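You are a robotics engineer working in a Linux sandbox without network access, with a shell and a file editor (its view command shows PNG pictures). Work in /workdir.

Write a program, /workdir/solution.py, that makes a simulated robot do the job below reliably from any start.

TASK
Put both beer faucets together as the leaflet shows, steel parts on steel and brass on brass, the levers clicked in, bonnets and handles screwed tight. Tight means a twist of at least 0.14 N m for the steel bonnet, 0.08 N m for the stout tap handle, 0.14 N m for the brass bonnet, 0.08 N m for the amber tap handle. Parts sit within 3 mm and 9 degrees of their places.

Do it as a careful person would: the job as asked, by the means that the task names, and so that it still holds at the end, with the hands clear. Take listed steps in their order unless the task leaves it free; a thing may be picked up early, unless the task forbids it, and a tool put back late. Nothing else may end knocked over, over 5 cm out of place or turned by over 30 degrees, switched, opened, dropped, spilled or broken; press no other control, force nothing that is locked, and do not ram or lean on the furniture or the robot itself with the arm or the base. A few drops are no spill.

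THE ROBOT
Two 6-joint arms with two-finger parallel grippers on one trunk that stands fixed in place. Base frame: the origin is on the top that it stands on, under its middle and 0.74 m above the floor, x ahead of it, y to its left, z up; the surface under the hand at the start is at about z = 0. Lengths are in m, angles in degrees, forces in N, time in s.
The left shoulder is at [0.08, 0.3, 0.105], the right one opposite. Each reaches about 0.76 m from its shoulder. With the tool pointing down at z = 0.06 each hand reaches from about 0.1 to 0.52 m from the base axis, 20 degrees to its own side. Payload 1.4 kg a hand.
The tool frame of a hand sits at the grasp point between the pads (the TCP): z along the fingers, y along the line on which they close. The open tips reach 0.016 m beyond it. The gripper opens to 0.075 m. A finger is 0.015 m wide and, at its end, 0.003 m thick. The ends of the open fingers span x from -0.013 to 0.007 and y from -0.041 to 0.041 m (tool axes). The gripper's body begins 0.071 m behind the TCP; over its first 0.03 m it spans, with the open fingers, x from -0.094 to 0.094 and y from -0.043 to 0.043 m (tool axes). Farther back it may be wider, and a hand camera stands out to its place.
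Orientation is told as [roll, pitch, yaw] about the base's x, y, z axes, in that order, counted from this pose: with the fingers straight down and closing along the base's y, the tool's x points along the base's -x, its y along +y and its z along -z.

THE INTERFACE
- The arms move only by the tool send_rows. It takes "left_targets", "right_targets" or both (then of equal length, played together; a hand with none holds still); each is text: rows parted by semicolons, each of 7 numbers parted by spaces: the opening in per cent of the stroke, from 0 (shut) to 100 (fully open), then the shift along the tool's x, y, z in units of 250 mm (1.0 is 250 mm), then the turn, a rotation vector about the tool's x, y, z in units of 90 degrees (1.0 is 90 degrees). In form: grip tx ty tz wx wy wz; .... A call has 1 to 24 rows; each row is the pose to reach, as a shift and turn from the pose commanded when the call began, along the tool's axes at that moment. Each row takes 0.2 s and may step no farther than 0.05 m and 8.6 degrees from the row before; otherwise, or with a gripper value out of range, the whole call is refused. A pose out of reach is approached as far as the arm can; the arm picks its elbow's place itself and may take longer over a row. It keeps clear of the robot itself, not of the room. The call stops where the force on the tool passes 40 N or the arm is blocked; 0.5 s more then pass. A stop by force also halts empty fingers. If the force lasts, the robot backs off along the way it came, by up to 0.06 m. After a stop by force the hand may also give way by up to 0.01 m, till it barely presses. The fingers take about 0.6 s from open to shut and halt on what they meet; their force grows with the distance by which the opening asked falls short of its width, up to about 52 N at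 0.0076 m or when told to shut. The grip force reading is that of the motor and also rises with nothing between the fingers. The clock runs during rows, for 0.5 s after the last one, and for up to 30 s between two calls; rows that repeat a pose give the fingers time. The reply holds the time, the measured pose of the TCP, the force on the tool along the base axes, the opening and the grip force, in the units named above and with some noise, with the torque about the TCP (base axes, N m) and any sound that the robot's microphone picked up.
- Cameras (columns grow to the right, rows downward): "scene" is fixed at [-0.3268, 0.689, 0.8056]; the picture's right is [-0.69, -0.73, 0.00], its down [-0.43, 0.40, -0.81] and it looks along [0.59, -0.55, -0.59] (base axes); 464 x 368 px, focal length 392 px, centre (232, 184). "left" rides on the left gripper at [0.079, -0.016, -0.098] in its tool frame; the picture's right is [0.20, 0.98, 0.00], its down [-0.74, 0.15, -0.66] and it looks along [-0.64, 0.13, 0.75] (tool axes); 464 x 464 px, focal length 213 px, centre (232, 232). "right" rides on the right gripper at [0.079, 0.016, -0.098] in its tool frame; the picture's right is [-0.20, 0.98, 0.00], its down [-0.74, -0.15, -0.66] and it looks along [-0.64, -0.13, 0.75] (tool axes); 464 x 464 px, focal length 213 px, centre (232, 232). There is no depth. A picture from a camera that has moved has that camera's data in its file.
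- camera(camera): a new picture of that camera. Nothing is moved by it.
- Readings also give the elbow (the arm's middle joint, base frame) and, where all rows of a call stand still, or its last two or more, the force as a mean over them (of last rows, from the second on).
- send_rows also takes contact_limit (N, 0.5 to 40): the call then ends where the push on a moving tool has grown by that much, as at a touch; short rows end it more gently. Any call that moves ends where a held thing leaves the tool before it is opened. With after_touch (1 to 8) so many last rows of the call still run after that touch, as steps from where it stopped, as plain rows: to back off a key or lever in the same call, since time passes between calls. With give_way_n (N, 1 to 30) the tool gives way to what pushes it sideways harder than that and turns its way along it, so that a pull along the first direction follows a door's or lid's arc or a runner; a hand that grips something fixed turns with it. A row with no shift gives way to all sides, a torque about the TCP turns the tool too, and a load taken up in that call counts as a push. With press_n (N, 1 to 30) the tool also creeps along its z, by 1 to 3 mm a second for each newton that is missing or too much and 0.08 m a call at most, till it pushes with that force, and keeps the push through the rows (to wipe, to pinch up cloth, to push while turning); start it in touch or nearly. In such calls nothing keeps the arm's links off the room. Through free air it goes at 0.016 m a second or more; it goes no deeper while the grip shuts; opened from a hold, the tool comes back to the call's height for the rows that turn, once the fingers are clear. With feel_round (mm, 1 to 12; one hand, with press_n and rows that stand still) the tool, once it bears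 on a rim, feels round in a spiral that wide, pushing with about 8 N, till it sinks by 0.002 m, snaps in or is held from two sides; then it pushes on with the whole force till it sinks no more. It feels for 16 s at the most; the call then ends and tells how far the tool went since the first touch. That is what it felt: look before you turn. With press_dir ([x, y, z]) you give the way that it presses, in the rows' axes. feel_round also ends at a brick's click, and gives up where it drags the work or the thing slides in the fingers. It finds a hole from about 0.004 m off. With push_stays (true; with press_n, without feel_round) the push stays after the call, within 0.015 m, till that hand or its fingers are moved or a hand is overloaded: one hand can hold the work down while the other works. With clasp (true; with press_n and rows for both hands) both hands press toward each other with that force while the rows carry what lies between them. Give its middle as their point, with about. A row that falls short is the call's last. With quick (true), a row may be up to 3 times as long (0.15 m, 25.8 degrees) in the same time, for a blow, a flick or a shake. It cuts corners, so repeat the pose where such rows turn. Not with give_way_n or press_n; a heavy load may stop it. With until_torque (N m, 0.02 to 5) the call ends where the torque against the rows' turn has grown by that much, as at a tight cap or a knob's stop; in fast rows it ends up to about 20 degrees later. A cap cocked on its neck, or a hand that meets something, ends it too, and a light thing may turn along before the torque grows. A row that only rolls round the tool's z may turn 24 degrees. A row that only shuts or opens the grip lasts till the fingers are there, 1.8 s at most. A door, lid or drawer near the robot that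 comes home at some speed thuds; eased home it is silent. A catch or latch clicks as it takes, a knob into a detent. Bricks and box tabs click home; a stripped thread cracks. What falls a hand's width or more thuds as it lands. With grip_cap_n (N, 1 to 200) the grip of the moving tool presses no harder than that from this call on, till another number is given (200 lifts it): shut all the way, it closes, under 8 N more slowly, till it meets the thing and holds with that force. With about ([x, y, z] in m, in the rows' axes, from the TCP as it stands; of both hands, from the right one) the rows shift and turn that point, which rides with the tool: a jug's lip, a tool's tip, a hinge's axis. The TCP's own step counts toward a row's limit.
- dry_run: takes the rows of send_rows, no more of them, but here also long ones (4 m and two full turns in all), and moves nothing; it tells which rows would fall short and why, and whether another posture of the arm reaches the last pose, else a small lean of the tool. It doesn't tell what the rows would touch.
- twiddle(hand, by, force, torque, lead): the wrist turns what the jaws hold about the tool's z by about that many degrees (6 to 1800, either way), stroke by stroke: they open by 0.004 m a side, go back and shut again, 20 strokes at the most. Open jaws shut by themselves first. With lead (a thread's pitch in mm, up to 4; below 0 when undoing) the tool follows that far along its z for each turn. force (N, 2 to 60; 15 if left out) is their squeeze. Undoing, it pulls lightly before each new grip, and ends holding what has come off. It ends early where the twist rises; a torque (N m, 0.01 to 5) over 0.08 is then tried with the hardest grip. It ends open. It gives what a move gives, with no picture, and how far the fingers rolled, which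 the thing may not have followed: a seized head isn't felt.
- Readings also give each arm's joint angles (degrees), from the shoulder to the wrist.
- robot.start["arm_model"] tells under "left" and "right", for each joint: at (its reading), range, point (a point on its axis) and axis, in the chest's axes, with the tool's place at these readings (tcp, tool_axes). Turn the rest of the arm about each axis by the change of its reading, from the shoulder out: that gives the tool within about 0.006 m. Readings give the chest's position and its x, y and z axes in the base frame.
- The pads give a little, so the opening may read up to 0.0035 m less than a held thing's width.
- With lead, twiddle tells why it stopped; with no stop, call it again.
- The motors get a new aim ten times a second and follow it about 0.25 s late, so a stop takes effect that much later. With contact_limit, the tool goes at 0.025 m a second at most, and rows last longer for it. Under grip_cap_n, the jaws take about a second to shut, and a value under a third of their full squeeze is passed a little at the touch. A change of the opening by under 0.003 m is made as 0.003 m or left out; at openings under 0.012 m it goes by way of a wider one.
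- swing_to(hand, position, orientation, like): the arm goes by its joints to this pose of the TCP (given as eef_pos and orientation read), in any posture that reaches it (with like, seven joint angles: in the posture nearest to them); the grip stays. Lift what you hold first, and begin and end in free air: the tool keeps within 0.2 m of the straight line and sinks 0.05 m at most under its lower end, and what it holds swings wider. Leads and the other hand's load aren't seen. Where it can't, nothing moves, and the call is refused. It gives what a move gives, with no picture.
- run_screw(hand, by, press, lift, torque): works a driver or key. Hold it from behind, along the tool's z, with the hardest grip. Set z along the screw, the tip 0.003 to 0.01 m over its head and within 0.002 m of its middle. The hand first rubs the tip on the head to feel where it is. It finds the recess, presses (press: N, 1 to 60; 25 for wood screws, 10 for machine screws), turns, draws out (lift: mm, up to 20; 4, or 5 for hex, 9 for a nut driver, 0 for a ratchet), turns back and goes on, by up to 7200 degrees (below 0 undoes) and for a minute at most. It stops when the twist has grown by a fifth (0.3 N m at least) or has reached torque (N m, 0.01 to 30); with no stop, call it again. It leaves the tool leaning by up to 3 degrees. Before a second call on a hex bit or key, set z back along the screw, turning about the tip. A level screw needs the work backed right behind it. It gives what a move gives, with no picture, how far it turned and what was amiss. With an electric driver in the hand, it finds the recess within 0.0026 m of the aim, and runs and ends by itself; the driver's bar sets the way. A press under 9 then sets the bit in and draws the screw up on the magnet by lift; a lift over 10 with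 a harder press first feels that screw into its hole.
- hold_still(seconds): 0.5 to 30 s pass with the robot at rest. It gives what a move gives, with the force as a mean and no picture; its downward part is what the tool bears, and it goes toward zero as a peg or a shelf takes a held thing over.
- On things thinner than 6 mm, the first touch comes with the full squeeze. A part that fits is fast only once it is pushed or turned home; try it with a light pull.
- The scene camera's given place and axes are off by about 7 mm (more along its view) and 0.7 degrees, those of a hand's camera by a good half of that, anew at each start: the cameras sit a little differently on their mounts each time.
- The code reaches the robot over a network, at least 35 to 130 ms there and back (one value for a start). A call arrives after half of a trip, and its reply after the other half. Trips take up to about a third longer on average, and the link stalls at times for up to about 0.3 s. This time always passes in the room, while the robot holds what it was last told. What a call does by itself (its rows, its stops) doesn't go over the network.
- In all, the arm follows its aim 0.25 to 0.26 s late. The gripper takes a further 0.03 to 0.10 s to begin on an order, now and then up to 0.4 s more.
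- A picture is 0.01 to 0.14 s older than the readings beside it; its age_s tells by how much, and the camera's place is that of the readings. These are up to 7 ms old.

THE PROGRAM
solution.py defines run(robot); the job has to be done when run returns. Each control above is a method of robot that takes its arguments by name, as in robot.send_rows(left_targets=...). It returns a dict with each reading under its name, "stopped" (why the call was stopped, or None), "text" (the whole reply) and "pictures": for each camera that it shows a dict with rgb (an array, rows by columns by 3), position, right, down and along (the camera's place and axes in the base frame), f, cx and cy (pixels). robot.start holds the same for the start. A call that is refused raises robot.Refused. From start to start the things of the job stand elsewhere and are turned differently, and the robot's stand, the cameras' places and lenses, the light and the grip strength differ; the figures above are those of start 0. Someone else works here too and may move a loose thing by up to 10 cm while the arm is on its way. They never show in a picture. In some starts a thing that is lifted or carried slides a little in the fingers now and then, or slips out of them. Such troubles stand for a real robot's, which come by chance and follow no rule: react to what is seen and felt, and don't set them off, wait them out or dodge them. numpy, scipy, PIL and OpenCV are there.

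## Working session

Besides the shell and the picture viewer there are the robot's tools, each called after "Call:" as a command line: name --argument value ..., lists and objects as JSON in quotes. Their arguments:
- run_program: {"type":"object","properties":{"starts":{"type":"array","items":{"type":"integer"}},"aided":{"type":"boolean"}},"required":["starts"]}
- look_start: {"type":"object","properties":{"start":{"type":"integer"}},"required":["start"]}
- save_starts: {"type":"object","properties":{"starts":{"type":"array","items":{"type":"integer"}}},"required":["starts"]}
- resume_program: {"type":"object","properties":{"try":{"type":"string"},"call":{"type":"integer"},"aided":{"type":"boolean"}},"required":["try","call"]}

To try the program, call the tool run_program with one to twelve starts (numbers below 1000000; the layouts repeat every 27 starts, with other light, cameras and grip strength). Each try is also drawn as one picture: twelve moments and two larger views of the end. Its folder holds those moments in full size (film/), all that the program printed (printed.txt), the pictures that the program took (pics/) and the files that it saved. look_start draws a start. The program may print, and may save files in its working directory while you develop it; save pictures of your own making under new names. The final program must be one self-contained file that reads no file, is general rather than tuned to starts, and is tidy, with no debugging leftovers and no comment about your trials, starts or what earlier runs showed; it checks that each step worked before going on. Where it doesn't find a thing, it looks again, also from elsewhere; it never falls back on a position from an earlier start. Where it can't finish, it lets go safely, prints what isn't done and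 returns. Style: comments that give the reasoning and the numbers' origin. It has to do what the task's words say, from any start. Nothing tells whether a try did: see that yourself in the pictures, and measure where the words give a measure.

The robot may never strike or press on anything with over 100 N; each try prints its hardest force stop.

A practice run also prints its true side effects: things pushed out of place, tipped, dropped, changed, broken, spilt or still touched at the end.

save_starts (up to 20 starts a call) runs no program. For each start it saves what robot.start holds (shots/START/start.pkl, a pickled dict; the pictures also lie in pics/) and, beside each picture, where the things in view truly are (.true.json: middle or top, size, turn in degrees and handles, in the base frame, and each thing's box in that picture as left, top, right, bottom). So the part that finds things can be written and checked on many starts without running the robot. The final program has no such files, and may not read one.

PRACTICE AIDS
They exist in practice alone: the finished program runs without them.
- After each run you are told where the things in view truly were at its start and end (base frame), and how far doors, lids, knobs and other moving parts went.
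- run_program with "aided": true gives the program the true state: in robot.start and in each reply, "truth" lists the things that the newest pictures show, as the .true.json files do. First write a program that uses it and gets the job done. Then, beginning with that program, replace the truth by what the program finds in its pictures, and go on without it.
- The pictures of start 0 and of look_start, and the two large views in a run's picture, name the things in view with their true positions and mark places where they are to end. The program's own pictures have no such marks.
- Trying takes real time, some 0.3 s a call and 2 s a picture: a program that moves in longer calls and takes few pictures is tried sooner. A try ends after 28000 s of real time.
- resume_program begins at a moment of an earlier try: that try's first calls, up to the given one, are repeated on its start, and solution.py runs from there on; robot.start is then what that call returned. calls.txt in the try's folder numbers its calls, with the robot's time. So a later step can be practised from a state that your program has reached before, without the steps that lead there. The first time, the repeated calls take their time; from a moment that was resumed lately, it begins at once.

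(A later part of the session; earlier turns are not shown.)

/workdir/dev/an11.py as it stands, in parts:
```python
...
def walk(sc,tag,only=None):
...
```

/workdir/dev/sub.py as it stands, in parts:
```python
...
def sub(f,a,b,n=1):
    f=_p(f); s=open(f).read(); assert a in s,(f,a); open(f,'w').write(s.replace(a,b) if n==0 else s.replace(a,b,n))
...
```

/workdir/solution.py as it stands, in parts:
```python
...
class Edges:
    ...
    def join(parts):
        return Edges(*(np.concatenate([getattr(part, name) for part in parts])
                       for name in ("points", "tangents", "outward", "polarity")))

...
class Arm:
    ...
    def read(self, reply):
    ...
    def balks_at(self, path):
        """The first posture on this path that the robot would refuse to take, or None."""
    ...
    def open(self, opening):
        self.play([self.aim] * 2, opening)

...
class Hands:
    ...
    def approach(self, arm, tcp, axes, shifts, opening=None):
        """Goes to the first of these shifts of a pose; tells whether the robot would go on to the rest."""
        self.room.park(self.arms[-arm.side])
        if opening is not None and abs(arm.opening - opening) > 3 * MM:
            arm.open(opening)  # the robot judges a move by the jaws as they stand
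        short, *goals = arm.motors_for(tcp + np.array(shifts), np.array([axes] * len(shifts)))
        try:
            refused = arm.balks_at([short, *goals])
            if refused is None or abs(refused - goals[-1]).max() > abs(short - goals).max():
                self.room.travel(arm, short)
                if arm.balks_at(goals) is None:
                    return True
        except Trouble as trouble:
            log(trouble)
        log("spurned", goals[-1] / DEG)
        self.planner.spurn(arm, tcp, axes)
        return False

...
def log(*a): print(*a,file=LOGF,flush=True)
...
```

```bash
cd /workdir; cat src/h_plan.py; cat dev/h.py; grep -n "log(\|hook(" src/*.py | wc -l; nproc; free -g
```

```text
# ======================================================================================
# Holds, and which of them lead from where a part lies to its place on a faucet
# ======================================================================================

TIP_CORNERS = np.array([(5.6, 0, 15.6), (-7, 0, 15.6)]) * MM  # as the table feels them
FACINGS = np.arange(-180, 180, 7.5) * DEG
ROLLS = np.array([0, -8, 8, -16, 16, -24, 24]) * DEG  # round a part that lies
LIFT = 45 * MM  # from a part on the table up to where the arm may travel
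RAISE = 15 * MM  # so much of that way is straight up in any case
# To tip a ring, the hand takes it leaning as far one way as the table allows and sets it down
# leaning as far the other way. That makes some 77 degrees, and it falls the rest; a bonnet needs
# the most, 66. These are the holds' leans before and after: from its head onto its side, and from
# there onto its foot.
ONTO_SIDE, ONTO_FOOT = {42: -125, -32: 135}, {57: 42, -47: -32}


class Hold:
    """How a part sits in the jaws: its foot in the tool frame, and the lean that stands it up."""

    def __init__(self, foot, lean, bank=0.0):
        self.foot, self.lean, self.bank = foot, lean, bank
        self.axis = tool_axes(0, lean, bank)[2]

    @staticmethod
    def on(arm, foot, axis, centred=True):
        """The hold of a hand on a part in this pose. Closing jaws centre it and turn it square."""
        tcp, axes = arm.pose()
        foot, axis = np.array([foot - tcp, axis]) @ axes * [1, not centred, 1]
        return Hold(foot, np.arctan2(-axis[0], -axis[2]), np.arcsin(axis[1]))

    @staticmethod
    def from_end(lean, gap, bank=0.0):
        """The fingers reach down a part till `gap` above its foot."""
        hold = Hold(np.array([-0.7 + 4 * np.sin(lean), 0, 15.6]) * MM, lean, bank)
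        return hold.slid(hold.gap() - gap)

    @staticmethod
    def from_side(lean, height, depth):
        """The fingers cross a part at this height and reach `depth` past its axis."""
        hold = Hold(TIP_CORNERS.mean(0), lean)
        across = np.sign(lean) * np.array([-np.cos(lean), 0, np.sin(lean)])
        beyond = ((TIP_CORNERS - hold.foot) @ across).max()
        return Hold(hold.foot + (beyond - depth) * across - height * hold.axis, lean)

    def slid(self, way):
        return Hold(self.foot + way * self.axis, self.lean, self.bank)

    def tipped(self, shape, lean):
        """The same grip, reckoned with the part turned about its middle to another lean."""
        return Hold(self.foot + shape.length / 2 * (self.axis - tool_axes(0, lean)[2]), lean)

    def gap(self):
        return ((TIP_CORNERS - self.foot) @ self.axis).min()

    def tool(self, foot, facing, frame=np.eye(3)):
        """The tool's pose with the part's foot there and its axis along the frame's z."""
        axes = frame @ tool_axes(facing, self.lean, self.bank)
        tcp = foot - axes @ self.foot
        return tcp, np.broadcast_to(axes, tcp.shape + (3,))

    def part_pose(self, arm):
        tcp, axes = arm.pose()
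        return tcp + axes @ self.foot, axes @ self.axis

    def balls(self, shape):
        if shape.length < 0.03:
            return np.array([[*(self.foot + shape.length / 2 * self.axis),
                              np.hypot(shape.radius, shape.length / 2) - 1 * MM]])
        heights = np.linspace(3 * MM, shape.length - 4 * MM, 9)
        return np.c_[self.foot + heights[:, None] * self.axis, shape.radius_at(heights)]


class Fitting:
    """How a kind of part goes on. Heights are of its foot, in mm above the neck's rim.

    top: what it has to clear; mouth: where it catches if it is off centre; end: how far it
    goes in by itself; home: where it belongs. `force` is the grip that carries it.
    """

    def __init__(self, top, mouth, end, home, force):
        self.top, self.mouth, self.end, self.home = np.array([top, mouth, end, home]) * MM
        self.force = force


STEM = 35.4  # the top of a lever that is clicked in
FITTINGS = {SEAT: Fitting(0, 0, -3.1, -25.4, 25), LEVER: Fitting(0, 0, -15.3, -25.4, 40),
            CUP: Fitting(STEM, STEM, -3.1, -7.5, 25), BONNET: Fitting(STEM, STEM - 13, -4, -8, 25),
            COLLAR: Fitting(STEM, STEM, 9.3, 9.3, 25), HANDLE: Fitting(STEM, STEM, 27.7, 23.3, 50)}
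RING_GAP = 3.1 * MM  # a ring stands out this far under the fingertips


class Faucet:
    def __init__(self, metal, beer, rim):
        self.metal, self.beer, self.rim = metal, beer, rim

    def at(self, height):
        return self.rim + np.multiply.outer(height, UP)


class Pick:
    """A way to take a part: by this arm with this hold, from this side of it.

    The hand leaves by the shift `rise`, which clears the part's place, and on to `way_out`.
    A ring that is to be tipped is set down with the lean `tips_to`.
    """

    def __init__(self, arm, hold, spin, width, opening, rise, way_out, merit, tips_to):
        self.arm, self.hold, self.spin, self.merit, self.tips_to = arm, hold, spin, merit, tips_to
        self.width, self.opening, self.rise, self.way_out = width, opening, rise, way_out
        self.slants = rise[:2].any()

    def tool(self, part):
        return self.hold.tool(part.foot, self.spin, part_frame(part.axis))


def part_frame(axis):
    """Axes with z along a part; where it lies, x points down."""
    if axis[2] > 0.7:
        return from_rotvec(np.cross(UP, axis))
    down = unit(axis * axis[2] - UP)
    return np.stack([down, np.cross(axis, down), axis], 1)


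def holds_for(part):
    """Holds that the table allows, each with its spins, the part's width there and a merit.

    The camera on one side and the gripper's body on the other let the tool lean from -28 to
    38 degrees over the table.
    """
    shape = part.shape
    if part.stands():
        # At the necks the wrist's range asks for some 22 degrees.
        return [(Hold.from_end(lean * DEG, RING_GAP), FACINGS, 2 * shape.radius, -abs(lean - 22) / 80)
                for lean in (22, 29, 36, 12, 0, -12, -22)]
    # A lever by its stem, a handle near its middle: lower down, the fingers would meet the faucet.
    height, depth = {LEVER: (38 * MM, 3.8 * MM), HANDLE: (55 * MM, 8.7 * MM)}.get(
        shape, (shape.length / 2, 4 * MM))
    heights = height + np.array([0, 8, -8, 16, -16])[:1 + 2 * part.is_rod + 2 * (shape is HANDLE)] * MM
    return [(Hold.from_side(lean * DEG, at, depth), ROLLS + np.pi * (lean < 0),
             2 * shape.radius_at(at), -abs(abs(lean) - 64) / 200 - abs(at - height) / (80 * MM))
            for lean in (64, 72, 81, 90, 102, 115, -64, -77, -90, -102, -115) for at in heights]


def tipping_holds(part, leans):
    gap = max(RING_GAP, part.shape.length - 11 * MM)
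    return [(Hold.from_end(lean * DEG, gap), FACINGS if part.stands() else ROLLS + np.pi * (lean < 0),
             2 * part.shape.radius, 0) for lean in leans]


def awkward_holds(shape):
    """Holds for a ring close to an arm's foot; they only serve to move it away.

    The hand may slant sideways too, and may take the ring with the edges of its pads.
    """
    holds = []
    for lean, bank, short in itertools.product((-27, -17, -6, 17, 33), (0, 14, -14, 24, -24),
                                               (0, 4.5, -4.5)):
        # The lower finger just clears the mat, and the upper one has to reach the ring.
        slant = abs(np.sin(bank * DEG))
        gap = 0.7 * MM + (shape.radius + 4.5 * MM) * slant
        if gap + shape.radius * slant < shape.length - 2.5 * MM:
            hold = Hold.from_end(lean * DEG, gap, bank * DEG)
            hold.foot += short * MM * tool_axes(0, hold.lean, hold.bank)[0]
            holds.append((hold, FACINGS, 2 * shape.radius + 5 * MM * slant,
                          -0.25 - slant - abs(short) / 50))
    return holds


class Planner:
    def __init__(self, scene):
        self.scene, self.room = scene, scene.room
        self.spurned = {side: np.zeros((0, 6)) for side in scene.arms}  # postures that failed

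    def spurn(self, arm, tcp, axes):
        self.spurned[arm.side] = np.r_[self.spurned[arm.side], [arm.motors_for(tcp, axes)]]

    def is_spurned(self, arm, motors):
        return (abs(motors[..., None, :] - self.spurned[arm.side]).max(-1) < 4 * DEG).any(-1)

    def comfort(self, arm, tcps, axes, opening, ignore=()):
        """How well (up to 1; under 0: not at all) the arm can take each row of tool poses."""
        motors = arm.motors_for(tcps, axes)
        merit = np.minimum((joint_room(motors) - 2.5 * DEG) / (12 * DEG), 1).min(-1)
        merit[self.is_spurned(arm, motors).any(-1)] = -1
        usable = merit > 0
        gaps = self.room.clearance(arm, motors[usable].reshape(-1, 6), opening, NO_LOAD, ignore, True)
        gaps = gaps.reshape(-1, motors.shape[-2]).min(-1)
        # Near the ends of the wrist's sway, small moves of the tool take large ones of the joints.
        sway = abs(motors[usable, :, 4] - np.pi / 2).max(-1)
        merit[usable] = np.minimum(merit[usable], gaps / (6 * MM)) * (1 - (sway / 1.6)**2)
        return merit

    def at_faucet(self, arm, hold, faucet, heights, opening, ignore=()):
        """The comfort of each of FACINGS, with the held part's foot at these heights."""
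        tcps, axes = hold.tool(faucet.at(np.array(heights)), FACINGS[:, None])
        return self.comfort(arm, tcps, axes, opening, ignore)

    def ways_on(self, arm, hold, part, faucet, width):
        fitting = FITTINGS[part.shape]
        heights = fitting.top + 15 * MM, fitting.end + 4 * MM
        return self.at_faucet(arm, hold, faucet, heights, width + 8 * MM, [part.name])

    def picks(self, part, arms, faucet=None, ignore=(), known=None):
        """Ways to take a part, best first; with a faucet, only those that bring it nearer to that."""
        tips = (ONTO_SIDE if part.stands() else ONTO_FOOT) if faucet and part.needs_tipping() else {}
        holds = tipping_holds(part, tips) if tips else holds_for(part)
        picks, known = [], {} if known is None else known
        from_foot = from_guard(part.middle()) * [1, 1, 0]
        cramped = not faucet and np.linalg.norm(from_foot) < 0.08 + part.is_rod * 0.03
        if cramped and part.stands():
            holds += awkward_holds(part.shape)
        for (hold, spins, width, merit), arm in itertools.product(holds, arms):
            key = arm.side, hold.lean, *hold.foot
            if faucet and not tips and key not in known:
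                known[key] = hold.lean > 0 and self.ways_on(arm, hold, part, faucet, width).max()
            onward = known[key] if faucet and not tips else 1
            if onward <= 0:
                continue
            outward = (part.middle() - arm_foot(arm.side)) * [1, 1, 0]
            # Close to its own foot the hand has no room straight up; far out it sees poorly.
            way_out = LIFT * (UP + unit(outward) * (np.linalg.norm(outward) < 0.15))
            merit -= max(np.linalg.norm(outward) - 0.35, 0) * 2
            tcps, axes = hold.tool(part.foot, spins[:, None], part_frame(part.axis))
            ways = [(13 * MM, RAISE * UP, way_out, 0), (7 * MM, RAISE * UP, way_out, 0.25),
                    (10 * MM, RAISE * UP, 1.5 * RAISE * UP, 0.35)]
            if cramped:
                # The guard overhangs the mat, so the jaws come in low, between its edge and the mat.
                slide = unit(np.cross(axes[..., 1], UP))
                slide *= np.sign(slide @ from_foot)[..., None]
                ways[2] = 9 * MM, 12 * MM * UP + 20 * MM * slide, LIFT * (UP + slide), 0.2
            for slack, rise, way, cost in ways:
                shifts = np.concatenate([0 * tcps, 0 * tcps + rise, 0 * tcps + way], 1)
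                comfort = self.comfort(arm, tcps + shifts, np.broadcast_to(axes, shifts.shape + (3,)),
                                       width + slack, [part.name, *ignore])
                worth = (np.sqrt(np.maximum(comfort, 0) * onward) + merit - cost
                         - (not part.stands()) * abs(np.sin(spins)))
                picks += [Pick(arm, hold, spins[k], width, width + slack, *shifts[k, 1:], worth[k],
                               tips.get(round(hold.lean / DEG))) for k in np.flatnonzero(comfort > 0)]
        return sorted(picks, key=lambda pick: -pick.merit)

    def resting_places(self, arm, part, hold, opening, faucet):
        """Poses on the bare mat, best first, that a held part can be brought to.

        With a faucet, those come first from which it can then be taken on toward there.
        """
        spots, known, lies = TABLE_SPOTS[::7], {}, part.is_rod or abs(hold.lean) > 50 * DEG
        free = self.room.distance(spots, [part.name], 0.1) - part.is_rod * part.shape.length / 2
        away = level_distance(spots, arm_foot(arm.side))
        merit = (np.minimum(free, 0.06) - 0.3 * abs(away - 0.24)
                 - 0.05 * level_distance(spots, arm.pose()[0]))
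        usable = (free > 0.025) & (spots[:, 0] > 0.08) & (abs(spots[:, 1]) < 0.42)
        turns = np.array(sorted(range(-150, 181, 30), key=abs)) * DEG
        others = []
        for spot in spots[usable][np.argsort(-merit[usable])][:60]:
            for yaw in azimuth(spot - arm_foot(arm.side)) + turns:
                ghost = part.lying(*(lying_pose(part.shape, spot, yaw) if lies else (spot * [1, 1, 0], UP)))
                spin = np.pi * (hold.lean < 0) if lies else yaw
                tcp, axes = hold.tool(ghost.foot, spin, part_frame(ghost.axis))
                if self.comfort(arm, tcp + np.array([[[0], [LIFT]]]) * UP, np.array([[axes] * 2]),
                                opening, [part.name])[0] > 0.25:
                    arms = [arm] if ghost.needs_tipping() else self.scene.arms.values()
                    onward = [pick.merit for pick in self.picks(ghost, arms, faucet, known=known)] if faucet else [1]
                    if max(onward, default=0) > 0.4:
                        yield ghost.foot, ghost.axis, spin
                    else:
                        others.append((max(onward, default=-9), ghost.foot, ghost.axis, spin))
        yield from (place[1:] for place in sorted(others, key=lambda place: -place[0]))

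# ---------------- dev harness (not part of the final program) ----------------
import pickle,os,time,sys
np.set_printoptions(precision=2,suppress=True,linewidth=200)
VERBOSE=False
class Proxy:
    def __init__(s,robot):
        s.r=robot; s.start=robot.start; s.Refused=robot.Refused; s.n=0; s.truth={}; s.last=robot.start; s.log=[]; s.note(robot.start)
    def note(s,rep):
        if 'time' in rep: s.last=rep
        s.seen=rep.get('truth') or []
        if isinstance(s.seen,dict): s.seen=s.seen.get('things',[])
        for t in s.seen:
            L=s.truth.setdefault(t['name'],[]); two=t['name'] in('lever seat','bearing cup','drying board')
            if not two: L[:]=[t]; continue
            d=[np.linalg.norm(np.array(o['centre'])-t['centre']) for o in L]
            if d and min(d)<0.01: L[int(np.argmin(d))]=t
            else: L.append(t)
    def __getattr__(s,name):
        f=getattr(s.r,name)
        def call(**k):
            s.n+=1; rep=f(**k); s.note(rep)
            if name=='dry_run' and 'short' in rep['text'] and VERBOSE: print('DRY',rep['text'][:260],len(str(k).split(';')),str(k).split(';')[-1])
            return rep
        return call
class P_(pickle.Pickler):
    def persistent_id(s,o):
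        if isinstance(o,Proxy): return 'robot'
        if isinstance(o,Shape): return next(n for n in('SEAT','CUP','COLLAR','BONNET','LEVER','HANDLE') if globals()[n].length==o.length)
        if isinstance(o,type) and globals().get(o.__name__) is o and o.__name__!='Rotation': return o.__name__
        return None
def dump(o,path):
    with open(path,'wb') as f: P_(f).dump(o)
def load(path,robot=None):
    class U(pickle.Unpickler):
        def persistent_load(s,k): return robot if k=='robot' else globals()[k]
    with open(path,'rb') as f: o=U(f).load()
    if os.path.getmtime(path)<1798370172 and isinstance(o,tuple) and hasattr(o[0],'scene'):
        G=globals(); keep=G['JOINT_GIVE'],G['JOINT_FALL']; q=np.random.default_rng(0).uniform([0,-10,70,30,50,-90],[90,50,130,85,130,90],(300,6))*DEG
        for a in o[0].scene.arms.values():
            G['JOINT_GIVE'],G['JOINT_FALL']=np.array([0,.052,.105,.28,.88,0] if '/070_' in path else [0,.045,.11,.48,1,0])*DEG,0; old=sag(a.side,q)*(1+a.errors[GIVE]); G['JOINT_GIVE'],G['JOINT_FALL']=keep; new=sag(a.side,q)
            for j in range(1,5): k,c=np.polyfit(new[:,j],old[:,j],1); a.errors[ZEROS][j]+=c; a.errors[GIVE][j]=k-1
    if isinstance(o,tuple) and hasattr(o[0],'scene'):
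        for p in o[0].scene.parts: p.to_turn=getattr(p,'to_turn',0); p.inverted=getattr(p,'inverted',False); p.tumbled=getattr(p,'tumbled',False)
    return o
def startno(): return os.path.basename(os.getcwd()).split('start')[-1]
def checkpoint(job,name):
    r=job.scene.robot; job.scene.calibration.sightings=[]; dump((job,r.n,r.truth),f'/workdir/ck/{name}_{startno()}.pkl'); print('CK',name,os.path.basename(os.getcwd()),'call',r.n,'t',r.last['time'])
def restore(robot,name):
    r=Proxy(robot); job,r.n,r.truth=load(f'/workdir/ck/{name}_{startno()}.pkl',r); return job
def snap(view,name): cv2.imwrite(name+'.png',view.rgb[...,::-1].astype(np.uint8))

def log(*a): print(*a,file=LOGF,flush=True)
LOGF=open('log.txt','w') if 'start' in os.path.basename(os.getcwd()) else sys.stdout
HOOKS={}
def hook(name,*a):
    if name in HOOKS: HOOKS[name](*a)
TN={'amber handle':'amber tap handle','stout handle':'stout tap handle','first cup':'bearing cup','second cup':'bearing cup','first seat':'lever seat','second seat':'lever seat'}
def true_of(robot,part,near):
    L=[t for t in robot.seen if t['name']==TN.get(part.name,part.name)]
    return min(L,key=lambda t:np.linalg.norm(t['centre']-near)) if L else None
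def overlay(v,items,name,half=40,z=6):
    c=v.pixels(items[0][1]+items[0][2]*min(items[0][0].length/2,0.03))
    M=np.array([[z,0,z*(half-c[0])],[0,z,z*(half-c[1])]]); im=cv2.warpAffine(v.rgb,M,(2*half*z,)*2,flags=cv2.INTER_CUBIC).clip(0,255).astype(np.uint8)[...,::-1].copy()
    for (shape,place,axis),col in zip(items,[(0,0,255),(0,255,0),(255,255,0)]):
        axes=axes_about(axis); e=shape.edges((v.place-place)@axes,1.5*MM).moved(place,axes)
        for a in v.pixels(e.points)@M[:,:2].T+M[:,2]: cv2.circle(im,tuple((a*16).astype(int)),14,col,-1,cv2.LINE_AA,4)
    cv2.imwrite(name+'.png',im)
34
2
               total        used        free      shared  buff/cache   available
Mem:               3           0           3           0           0           3
Swap:              0           0           0
```

```bash
cd /workdir; cat dev/sub.py; cat > dev/final.py <<'EOF'
import ast,glob
src=''.join(open(f).read() for f in sorted(glob.glob('/workdir/src/*.py')))
lines=src.split('\n'); drop=set()
for n in ast.walk(ast.parse(src)):
    if isinstance(n,ast.Expr) and isinstance(n.value,ast.Call) and getattr(n.value.func,'id','') in('log','hook'):
        drop|=set(range(n.lineno-1,n.end_lineno))
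out='\n'.join(l for i,l in enumerate(lines) if i not in drop)
compile(out,'solution.py','exec')
open('/workdir/solution.py','w').write(out)
for i,l in enumerate(out.split('\n')):
    if len(l)>100: print(i+1,len(l),l)
EOF
cat > tmp/e.py <<'EOF'
exec(open('dev/sub.py').read())
sub('i_hands','''        try:
            refused = arm.balks_at([short, *goals])''','''        with contextlib.suppress(Trouble):
            refused = arm.balks_at([short, *goals])''')
sub('i_hands','''        except Trouble as trouble:
            log(trouble)
''','')
EOF
python3 tmp/e.py; python3 dev/final.py; python3 -m pyflakes solution.py; which black flake8 pycodestyle
```

```text
def _p(f): return '/workdir/'+(f if '.' in f else f'src/{f}.py')
def sub(f,a,b,n=1):
    f=_p(f); s=open(f).read(); assert a in s,(f,a); open(f,'w').write(s.replace(a,b) if n==0 else s.replace(a,b,n))
def cut(f,a,b,new):
    f=_p(f); s=open(f).read(); i=s.index(a); j=s.index(b,i) if b else len(s); open(f,'w').write(s[:i]+new+s[j:])
230 104     values = cv2.remap(np.float32(image), grid, None, cv2.INTER_LINEAR, borderMode=cv2.BORDER_REPLICATE)
520 107         solids += [Solid.rod(top * [1, 1, 0], top, 6 * MM) for top in BOLT * [[1, side, 1], [-1, side, 1]]]
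557 101     """The way to each point from the level bar that the robot guards over the nearer arm's plate."""
638 113             out = heading(azimuth(up) + np.linspace(-np.pi, np.pi, round(2 * np.pi * self.radius / spacing))[1:])
693 108     slope, height = {LEVER: (-4.2 * DEG, 8.8 * MM), HANDLE: (3 * DEG, 9 * MM)}.get(shape, (0, shape.radius))
873 103         count = int(max(np.linalg.norm(tcp - start), np.linalg.norm(spin) / DEG / 0.6 * MM) / step) + 1
893 107         """Lets the free arm come to rest on the robot's aim, which a move that fell short left unknown."""
1000 102             gap = np.minimum(gap, 0.25 * (np.linalg.norm(motors[usable] - posture, axis=1) - 5 * DEG))
1002 106         theirs, their_radii = self.balls(other, other.motors, max(other.opening, other.width), other.load)
1097 102         keep = np.flatnonzero((joint_room(motors) > 4 * DEG) & (abs(motors[:, 4] - np.pi / 2) < 1.15))
1281 101             true_camera(arm.side, view.motors, arm.errors, view.trail), self.stand), self.PIVOT)[:3])
1353 101     tops = [Solid(slab.middle + slab.half * UP, slab.half * [1, 1, 0], slab.axes) for slab in bright]
1354 103     plain = cv2.erode(covered(tops, 0), disc(4)) > cv2.dilate(covered(dark + marks, 0.5 * MM), disc(4))
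1449 102         spread = np.r_[np.ones(3) * shifts, np.ones(3) * turns + 1e-5, 0.15 * MM, np.repeat(slack, 2)]
1451 101         contrasts = [contrast_along(view, *edges.in_picture(view)) for view, _, edges, _ in model(x)]
1486 101     return [Part("amber handle", HANDLE, ("red", "brass")), Part("stout handle", HANDLE, ("black",)),
1490 103             Part("steel bonnet", BONNET, ("grey",), True), Part("steel lever", LEVER, ("grey",), True),
1569 102             merit *= np.minimum(np.linalg.norm(unit(ways) - unit(ways[chosen[-1]]), axis=1), 0.5)**0.3
1671 109             guesses += [(score, *pose) for score, middle, _ in map_.match(image, depth, shape.radius, [0], 5)
1680 108             foot, axis, contrasts = part.fit(views, foot, axis, shifts, part.turns(axis), (4, 3, 3, 2, 1.5))
1702 114     steps = np.median(np.linalg.norm(outside - inside, axis=-1) - 2 * np.linalg.norm(inside - deeper, axis=-1), 1)
1710 106         points = bonnet.foot + BONNET.length * UP + np.arange(low, high, 0.5)[:, None, None] * MM * around
1718 103     ring = faucet.at(FITTINGS[CUP].home + CUP.length) + 6.5 * MM * heading(np.arange(0, 360, 15) * DEG)
1758 103         view.postures = {side: (other.motors.copy(), other.width) for side, other in self.arms.items()}
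1788 104                 arm.play(arm.motors_for(np.array([0.33, 0.3 * arm.side, 0.15]), tool_axes(0, 10 * DEG)))
1826 110             if calibration.sight(views[-1], good == 0, (10, 7, 5, 3, 2, 1.5) if good < 6 else (5, 3, 2, 1.5)):
1886 108         self.boards = sum(find_boards(map_, self.room.solids["stand"] + self.robot_feet() + self.cards), [])
1922 108             if level_distance(part.middle(), middle) < 0.11 and views and not self.refit(part, views[::-1]):
1935 101             merit = -np.linalg.norm(eyes - middle, axis=1) - 0.02 * abs(postures - arm.motors).max(1)
1937 102                 merit += 0.1 * np.linalg.norm(unit(eyes - middle) - unit(view.place - middle), axis=1)
1965 103         # The arm's model errs by about 1.5 mm between postures; the last view's is the one to work in.
1967 107         fits = [part.fit(views, foot, axis, [5 * MM, 5 * MM, sink], part.turns(axis), reaches, slack=slack)
1969 104         # The patch that a steel ring shows on its side passes for a standing ring's top nearly as well.
2112 102         return [(Hold.from_end(lean * DEG, RING_GAP), FACINGS, 2 * shape.radius, -abs(lean - 22) / 80)
2117 103     heights = height + np.array([0, 8, -8, 16, -16])[:1 + 2 * part.is_rod + 2 * (shape is HANDLE)] * MM
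2125 102     return [(Hold.from_end(lean * DEG, gap), FACINGS if part.stands() else ROLLS + np.pi * (lean < 0),
2165 102         gaps = self.room.clearance(arm, motors[usable].reshape(-1, 6), opening, NO_LOAD, ignore, True)
2183 102         """Ways to take a part, best first; with a faucet, only those that bring it nearer to that."""
2184 101         tips = (ONTO_SIDE if part.stands() else ONTO_FOOT) if faucet and part.needs_tipping() else {}
2206 101                 # The guard overhangs the mat, so the jaws come in low, between its edge and the mat.
2212 102                 comfort = self.comfort(arm, tcps + shifts, np.broadcast_to(axes, shifts.shape + (3,)),
2217 102                                tips.get(round(hold.lean / DEG))) for k in np.flatnonzero(comfort > 0)]
2235 108                 ghost = part.lying(*(lying_pose(part.shape, spot, yaw) if lies else (spot * [1, 1, 0], UP)))
2241 117                     onward = [pick.merit for pick in self.picks(ghost, arms, faucet, known=known)] if faucet else [1]
2273 107         """Goes to the first of these shifts of a pose; tells whether the robot would go on to the rest."""
2292 107         if views and not all(self.scene.refit(part, views, any_way=True) for _ in range(1 + part.tumbled)):
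2300 102         """Picks a part up; with a faucet, in a way that suits it. Gives that way, if there is one."""
2347 107         level = (self.room.distance(under * [1, 1, 0] + (ground + 5 * MM) * UP, [part.name]).min() > 4 * MM
2393 103         foot, axis, contrasts = part.fit([view], *self.hold.part_pose(arm), [1 * MM, 0.3 * MM, 1 * MM],
2457 105                 self.back_off(arm, max(arm.opening, arm.width + 10 * MM), -40 * MM * arm.pose()[1][:, 2])
2476 101                                      min(solid.distance(part.middle()) for solid in other.solids())))
2558 107         parts = [part for part in self.scene.parts if part.name in names and part.faucet in (None, faucet)]
2574 106             arrived = hands.approach(arm, tcp, axes, ((fitting.top - fitting.end + 11 * MM) * UP, 0 * UP))
2613 103                 # A ring that stands out little from the fingertips can't sink far: go by the contrast.
2654 103         tops = [part.foot[2] + part.shape.length for part in self.scene.parts if part.faucet is faucet]
2670 102                     comfort = self.planner.at_faucet(arm, hold, faucet, heights, opening, [part.name])
2677 107                         options.append((len(facings) + 5 * ease - rank + 2 * nearness, arm, hold, facings))
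2706 101             arm.play([arm.pushing(start, -force * UP) for force in np.linspace(pushes[-1], push, 4)])
2733 102         """Turns a part down the rest of its thread, with a grip so light that it slips at the end."""
2782 106         arm, hold, facings = self.regrip(part, THREADS[HANDLE].running_holds, 2 * HANDLE.radius, 90 * DEG)
2831 101             # If it left the jaws past the mouth, it has most likely gone on; what follows will tell.
2836 105         self.scene.put(part, faucet.at(fitting.end if part.shape in (LEVER, *THREADS) else fitting.home))
2845 107         self.stroke(hands.arm, hands.hold, faucet.at(FITTINGS[HANDLE].end), facing, facing - room, -2 * UP)
2851 102         postures, eyes = room.viewpoints(arm, faucet.rim, (0.08, 0.13), (0, 15 * DEG), 30000, 12 * MM)
2852 101         merit = -np.linalg.norm(eyes - faucet.rim, axis=1) - 0.02 * abs(postures - arm.motors).max(1)
2883 108         for rod in sorted((part for part in scene.loose_parts() if part.is_rod and part not in self.lifted),
2884 108                           key=lambda rod: rod.shape.radius + scene.support(rod.middle()) - rod.middle()[2]):
2968 104         print(f"Not done on the {faucet.metal} faucet: {', '.join(undone[faucet])}." if faucet in undone
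python3.13: No module named pyflakes
which: no black in (/usr/local/sbin:/usr/local/bin:/usr/sbin:/usr/bin:/sbin:/bin)
which: no flake8 in (/usr/local/sbin:/usr/local/bin:/usr/sbin:/usr/bin:/sbin:/bin)
which: no pycodestyle in (/usr/local/sbin:/usr/local/bin:/usr/sbin:/usr/bin:/sbin:/bin)
```

```bash
cd /workdir; ls runs | tail -20; ls runs/075_start56 | grep -v "^[0-9]" | head -30; for d in runs/07[15]_* runs/069_* runs/064_* runs/061_*; do echo $d; grep -h "straight\|  done" $d/log.txt | tail -14 | grep "straight" ; grep -A400 "===== 6" $d/log.txt | grep "  done" | head -2; done 2>/dev/null | cut -c1-150
```

```text
070_start36
070_start58
071_start31
071_start33
072_start27
072_start28
072_start32
072_start35
072_start37
072_start39
072_start56
072_start57
073_start32
074_start27
074_start28
074_start35
075_start32
075_start37
075_start39
075_start56
calls.txt
ck0.pkl
ck1.pkl
ck10.pkl
ck11.pkl
ck12.pkl
ck2.pkl
ck3.pkl
ck4.pkl
ck5.pkl
ck6.pkl
ck7.pkl
ck8.pkl
ck9.pkl
film
film.png
log.txt
mis1109.pkl
mis1136.pkl
pics
printed.txt
solution.py
runs/071_start31
straight 1.5 [ 0.55 -1.24  2.37] [ 0.04 -0.11 57.3 ] [0.78 0.85]
  true straight [0.235, 0.06, 0.206] 0 -11.0
straight 1.1 [ 0.78 -0.81  1.6 ] [ 0.18  0.36 57.29] [0.8  0.85]
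  true straight [0.235, 0.061, 0.206] 0 -11.0
straight 0.9 [-0.33 -0.9   1.  ] [-0.23  0.14 57.3 ] [0.73 0.85]
  true straight [0.234, -0.06, 0.207] 0 136.0
  done [0.235, 0.06, 0.132] 0 [ 5.87 -9.81 -0.6 ]
  done [0.235, -0.06, 0.132] 0 [ 0.84 -9.7  -0.6 ]
runs/071_start33
straight 1.1 [0.45 0.77 0.98] [ 0.26  0.14 57.3 ] [0.81 0.8 ]
  true straight [0.235, 0.011, 0.207] 0 -59.0
straight 0.4 [-0.17 -0.09  2.43] [-0.14  0.38 57.29] [0.81 0.7 ]
  true straight [0.235, -0.11, 0.207] 0 -15.0
  done [0.235, 0.01, 0.132] 0 [-1.56 -3.36 -0.6 ]
  done [0.235, -0.11, 0.132] 0 [-5.17 -3.3  -0.6 ]
runs/075_start32
straight 1.6 [-0.77  1.03  0.09] [ 0.44  0.6  57.29] [0.8  0.82]
  true straight [0.185, 0.061, 0.207] 1 -50.0
straight 0.6 [-0.65 -0.1   1.1 ] [ 0.33  0.7  57.29] [0.79 0.87]
  true straight [0.185, 0.061, 0.207] 0 -49.0
straight 1.2 [-1.07 -1.1   1.78] [ 0.51  0.09 57.29] [0.87 0.9 ]
  true straight [0.185, -0.061, 0.207] 0 69.0
  done [0.185, 0.06, 0.132] 0 [ 3.37 -1.39 -0.6 ]
  done [0.185, -0.06, 0.132] 0 [ 2.35 -1.39 -0.6 ]
runs/075_start37
straight 0.8 [-0.45 -0.54  2.84] [ 0.16 -0.18 57.3 ] [0.78 0.87]
  true straight [0.185, 0.06, 0.207] 0 -33.0
straight 1.6 [-0.33 -0.4   2.71] [-1.24 -0.28 57.28] [0.8  0.86]
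  true straight [0.183, -0.061, 0.207] 1 61.0
straight 0.1 [-0.05 -0.07  2.56] [-0.06  0.06 57.3 ] [0.8  0.84]
  true straight [0.185, -0.061, 0.207] 0 61.0
  done [0.185, 0.06, 0.132] 0 [-8.07  3.67 -0.6 ]
  done [0.185, -0.06, 0.132] 0 [-6.09  3.69 -0.6 ]
runs/075_start39
straight 0.2 [-0.3  -0.13  0.83] [ 0.08  0.16 57.3 ] [0.83 0.81]
  true straight [0.235, 0.06, 0.207] 0 -41.0
straight 0.7 [-0.22 -0.6   2.08] [-0.2  -0.03 57.3 ] [0.71 0.78]
  true straight [0.235, -0.061, 0.207] 0 57.0
  done [0.235, 0.06, 0.132] 0 [ 2.81  2.35 -0.6 ]
  done [0.235, -0.06, 0.132] 0 [ 3.85  2.36 -0.6 ]
runs/075_start56
straight 1.4 [0.86 0.45 2.75] [ 0.18  0.48 57.29] [0.82 0.8 ]
  true straight [0.235, 0.111, 0.207] 1 -133.0
straight 0.6 [ 0.78 -0.03  2.72] [-0.24  0.27 57.29] [0.82 0.81]
  true straight [0.235, 0.111, 0.207] 0 -131.0
straight 1.9 [-0.08  0.31  0.29] [-1.97 -0.12 57.26] [0.7  0.77]
  true straight [0.232, -0.011, 0.207] 2 62.0
straight 1.3 [0.35 0.01 0.02] [-1.77 -0.05 57.27] [0.68 0.75]
  true straight [0.233, -0.011, 0.206] 2 64.0
straight 0.7 [0.68 0.26 2.78] [-1.42  0.02 57.28] [0.74 0.77]
  true straight [0.233, -0.01, 0.206] 1 67.0
  done [0.235, 0.11, 0.132] 0 [-4.96  1.64 -0.6 ]
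  done [0.235, -0.01, 0.132] 0 [-5.28  1.64 -0.6 ]
runs/069_start29
straight 0.5 [ 0.   -0.07  2.6 ] [-0.5   0.25 57.29] [0.74 0.84]
  true straight [0.234, 0.11, 0.207] 1 -159.0
straight 0.3 [ 0.85 -0.53  2.49] [-0.67  0.47 57.29] [0.75 0.68]
  true straight [0.234, -0.01, 0.207] 1 -31.0
  done [0.235, 0.11, 0.132] 0 [-5.14  1.7  -0.6 ]
  done [0.235, -0.01, 0.132] 0 [-5.42  1.7  -0.6 ]
runs/069_start30
straight 1.9 [-0.97 -1.2   2.69] [ 0.58 -0.68 57.29] [0.7 0.8]
  true straight [0.236, 0.009, 0.207] 1 116.0
straight 0.4 [-0.44 -0.09  0.64] [ 0.79  0.47 57.29] [0.8 0.8]
  true straight [0.236, 0.011, 0.207] 1 116.0
straight 0.5 [-0.43  0.07  2.57] [ 0.26 -0.57 57.29] [0.75 0.8 ]
  true straight [0.235, -0.111, 0.206] 1 88.0
  done [0.235, 0.01, 0.132] 0 [-2.77 -0.8  -0.6 ]
  done [0.235, -0.11, 0.132] 0 [-3.1 -0.8 -0.6]
runs/069_start31
runs/069_start38
straight 1.0 [-0.25  0.49  2.95] [ 0.29  0.53 57.29] [0.73 0.8 ]
  true straight [0.235, 0.011, 0.207] 1 -59.0
straight 1.2 [-0.75  0.41  3.02] [-0.33  0.13 57.29] [0.77 0.78]
  true straight [0.234, -0.11, 0.207] 1 -54.0
  done [0.235, 0.01, 0.132] 0 [-4.82 -7.7  -0.6 ]
  done [0.235, -0.11, 0.132] 0 [-7.32 -7.67 -0.6 ]
runs/064_start11
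  done [0.235, 0.01, 0.132] 0 [-5.44 -7.91 -0.6 ]
  done [0.235, -0.11, 0.132] 0 [-7.99 -7.89 -0.6 ]
runs/064_start3
runs/064_start4
straight 1.5 [-1.81 -1.39  2.75] [ 1.01  0.15 57.29] [0.77 0.88]
  true straight [0.235, 0.06, 0.207] 0 -107.0
straight 0.4 [-0.89 -0.55  2.48] [ 0.82  1.03 57.28] [0.78 0.85]
  true straight [0.235, 0.061, 0.207] 1 -107.0
straight 0.5 [-0.02  0.07  1.92] [-0.39  0.26 57.29] [0.8  0.78]
  true straight [0.235, -0.06, 0.207] 0 113.0
  done [0.235, 0.06, 0.132] 0 [ 6.43 -9.65 -0.6 ]
  done [0.235, -0.06, 0.132] 0 [ 1.56 -9.55 -0.6 ]
runs/064_start5
straight 2.1 [0.84 0.65 1.22] [ 0.43  1.16 57.28] [0.87 0.66]
  true straight [0.185, 0.061, 0.207] 1 -104.0
straight 0.3 [-0.01  0.17  2.49] [ 0.08  0.15 57.3 ] [0.72 0.76]
  true straight [0.185, 0.06, 0.207] 0 -103.0
straight 0.3 [-0.16 -0.45  2.24] [ 0.54  0.36 57.29] [0.83 0.84]
  true straight [0.186, -0.06, 0.207] 0 16.0
  done [0.185, 0.06, 0.132] 0 [ 4.22 -1.07 -0.6 ]
  done [0.185, -0.06, 0.132] 0 [ 3.23 -1.06 -0.6 ]
runs/061_start10
straight 0.4 [ 0.05 -0.43  0.69] [-0.14  0.04 57.3 ] [0.76 0.82]
  true straight [0.185, 0.06, 0.207] 0 -98.0
straight 0.6 [-0.35 -0.27  2.42] [-0.29  0.16 57.29] [0.69 0.78]
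  true straight [0.185, -0.06, 0.207] 0 41.0
  done [0.185, 0.06, 0.132] 0 [-8.16  3.3  -0.6 ]
  done [0.185, -0.06, 0.132] 0 [-6.34  3.32 -0.6 ]
runs/061_start11
runs/061_start12
straight 0.4 [ 0.21 -0.23  2.9 ] [-0.29 -0.19 57.29] [0.78 0.86]
  true straight [0.234, 0.06, 0.207] 1 -98.0
straight 0.5 [0.28 0.02 2.93] [ 0.17  0.28 57.29] [0.74 0.79]
  true straight [0.235, -0.06, 0.207] 0 25.0
  done [0.235, 0.06, 0.132] 0 [ 3.83  2.58 -0.6 ]
  done [0.235, -0.06, 0.132] 0 [ 4.87  2.59 -0.6 ]
runs/061_start13
straight 0.2 [-0.18  0.36  2.17] [ 0.38 -0.44 57.29] [0.81 0.84]
  true straight [0.235, 0.11, 0.207] 0 -158.0
straight 0.3 [0.43 0.21 2.69] [-0.55  0.08 57.29] [0.77 0.73]
  true straight [0.235, -0.01, 0.207] 0 -41.0
  done [0.235, 0.11, 0.132] 0 [-8.84  2.27 -0.6 ]
  done [0.235, -0.01, 0.132] 0 [-7.02  2.29 -0.6 ]
runs/061_start3
runs/061_start9
straight 0.6 [ 0.8  -0.47  2.86] [-0.68 -0.1  57.29] [0.88 0.83]
  true straight [0.234, -0.04, 0.207] 1 -107.0
straight 2.8 [-1.25  0.83  1.68] [-1.59 -0.21 57.27] [0.83 0.85]
  true straight [0.232, -0.16, 0.207] 2 -64.0
straight 1.7 [-1.02  0.22  2.83] [-0.64  0.24 57.29] [0.81 0.79]
  true straight [0.234, -0.16, 0.207] 1 -63.0
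straight 2.0 [-1.16  0.22  2.69] [-0.8   0.34 57.29] [0.83 0.81]
  true straight [0.233, -0.16, 0.207] 1 -63.0
  done [0.235, -0.04, 0.132] 0 [-4.25  2.62 -0.6 ]
  done [0.235, -0.16, 0.132] 0 [-2.6   2.63 -0.6 ]
```

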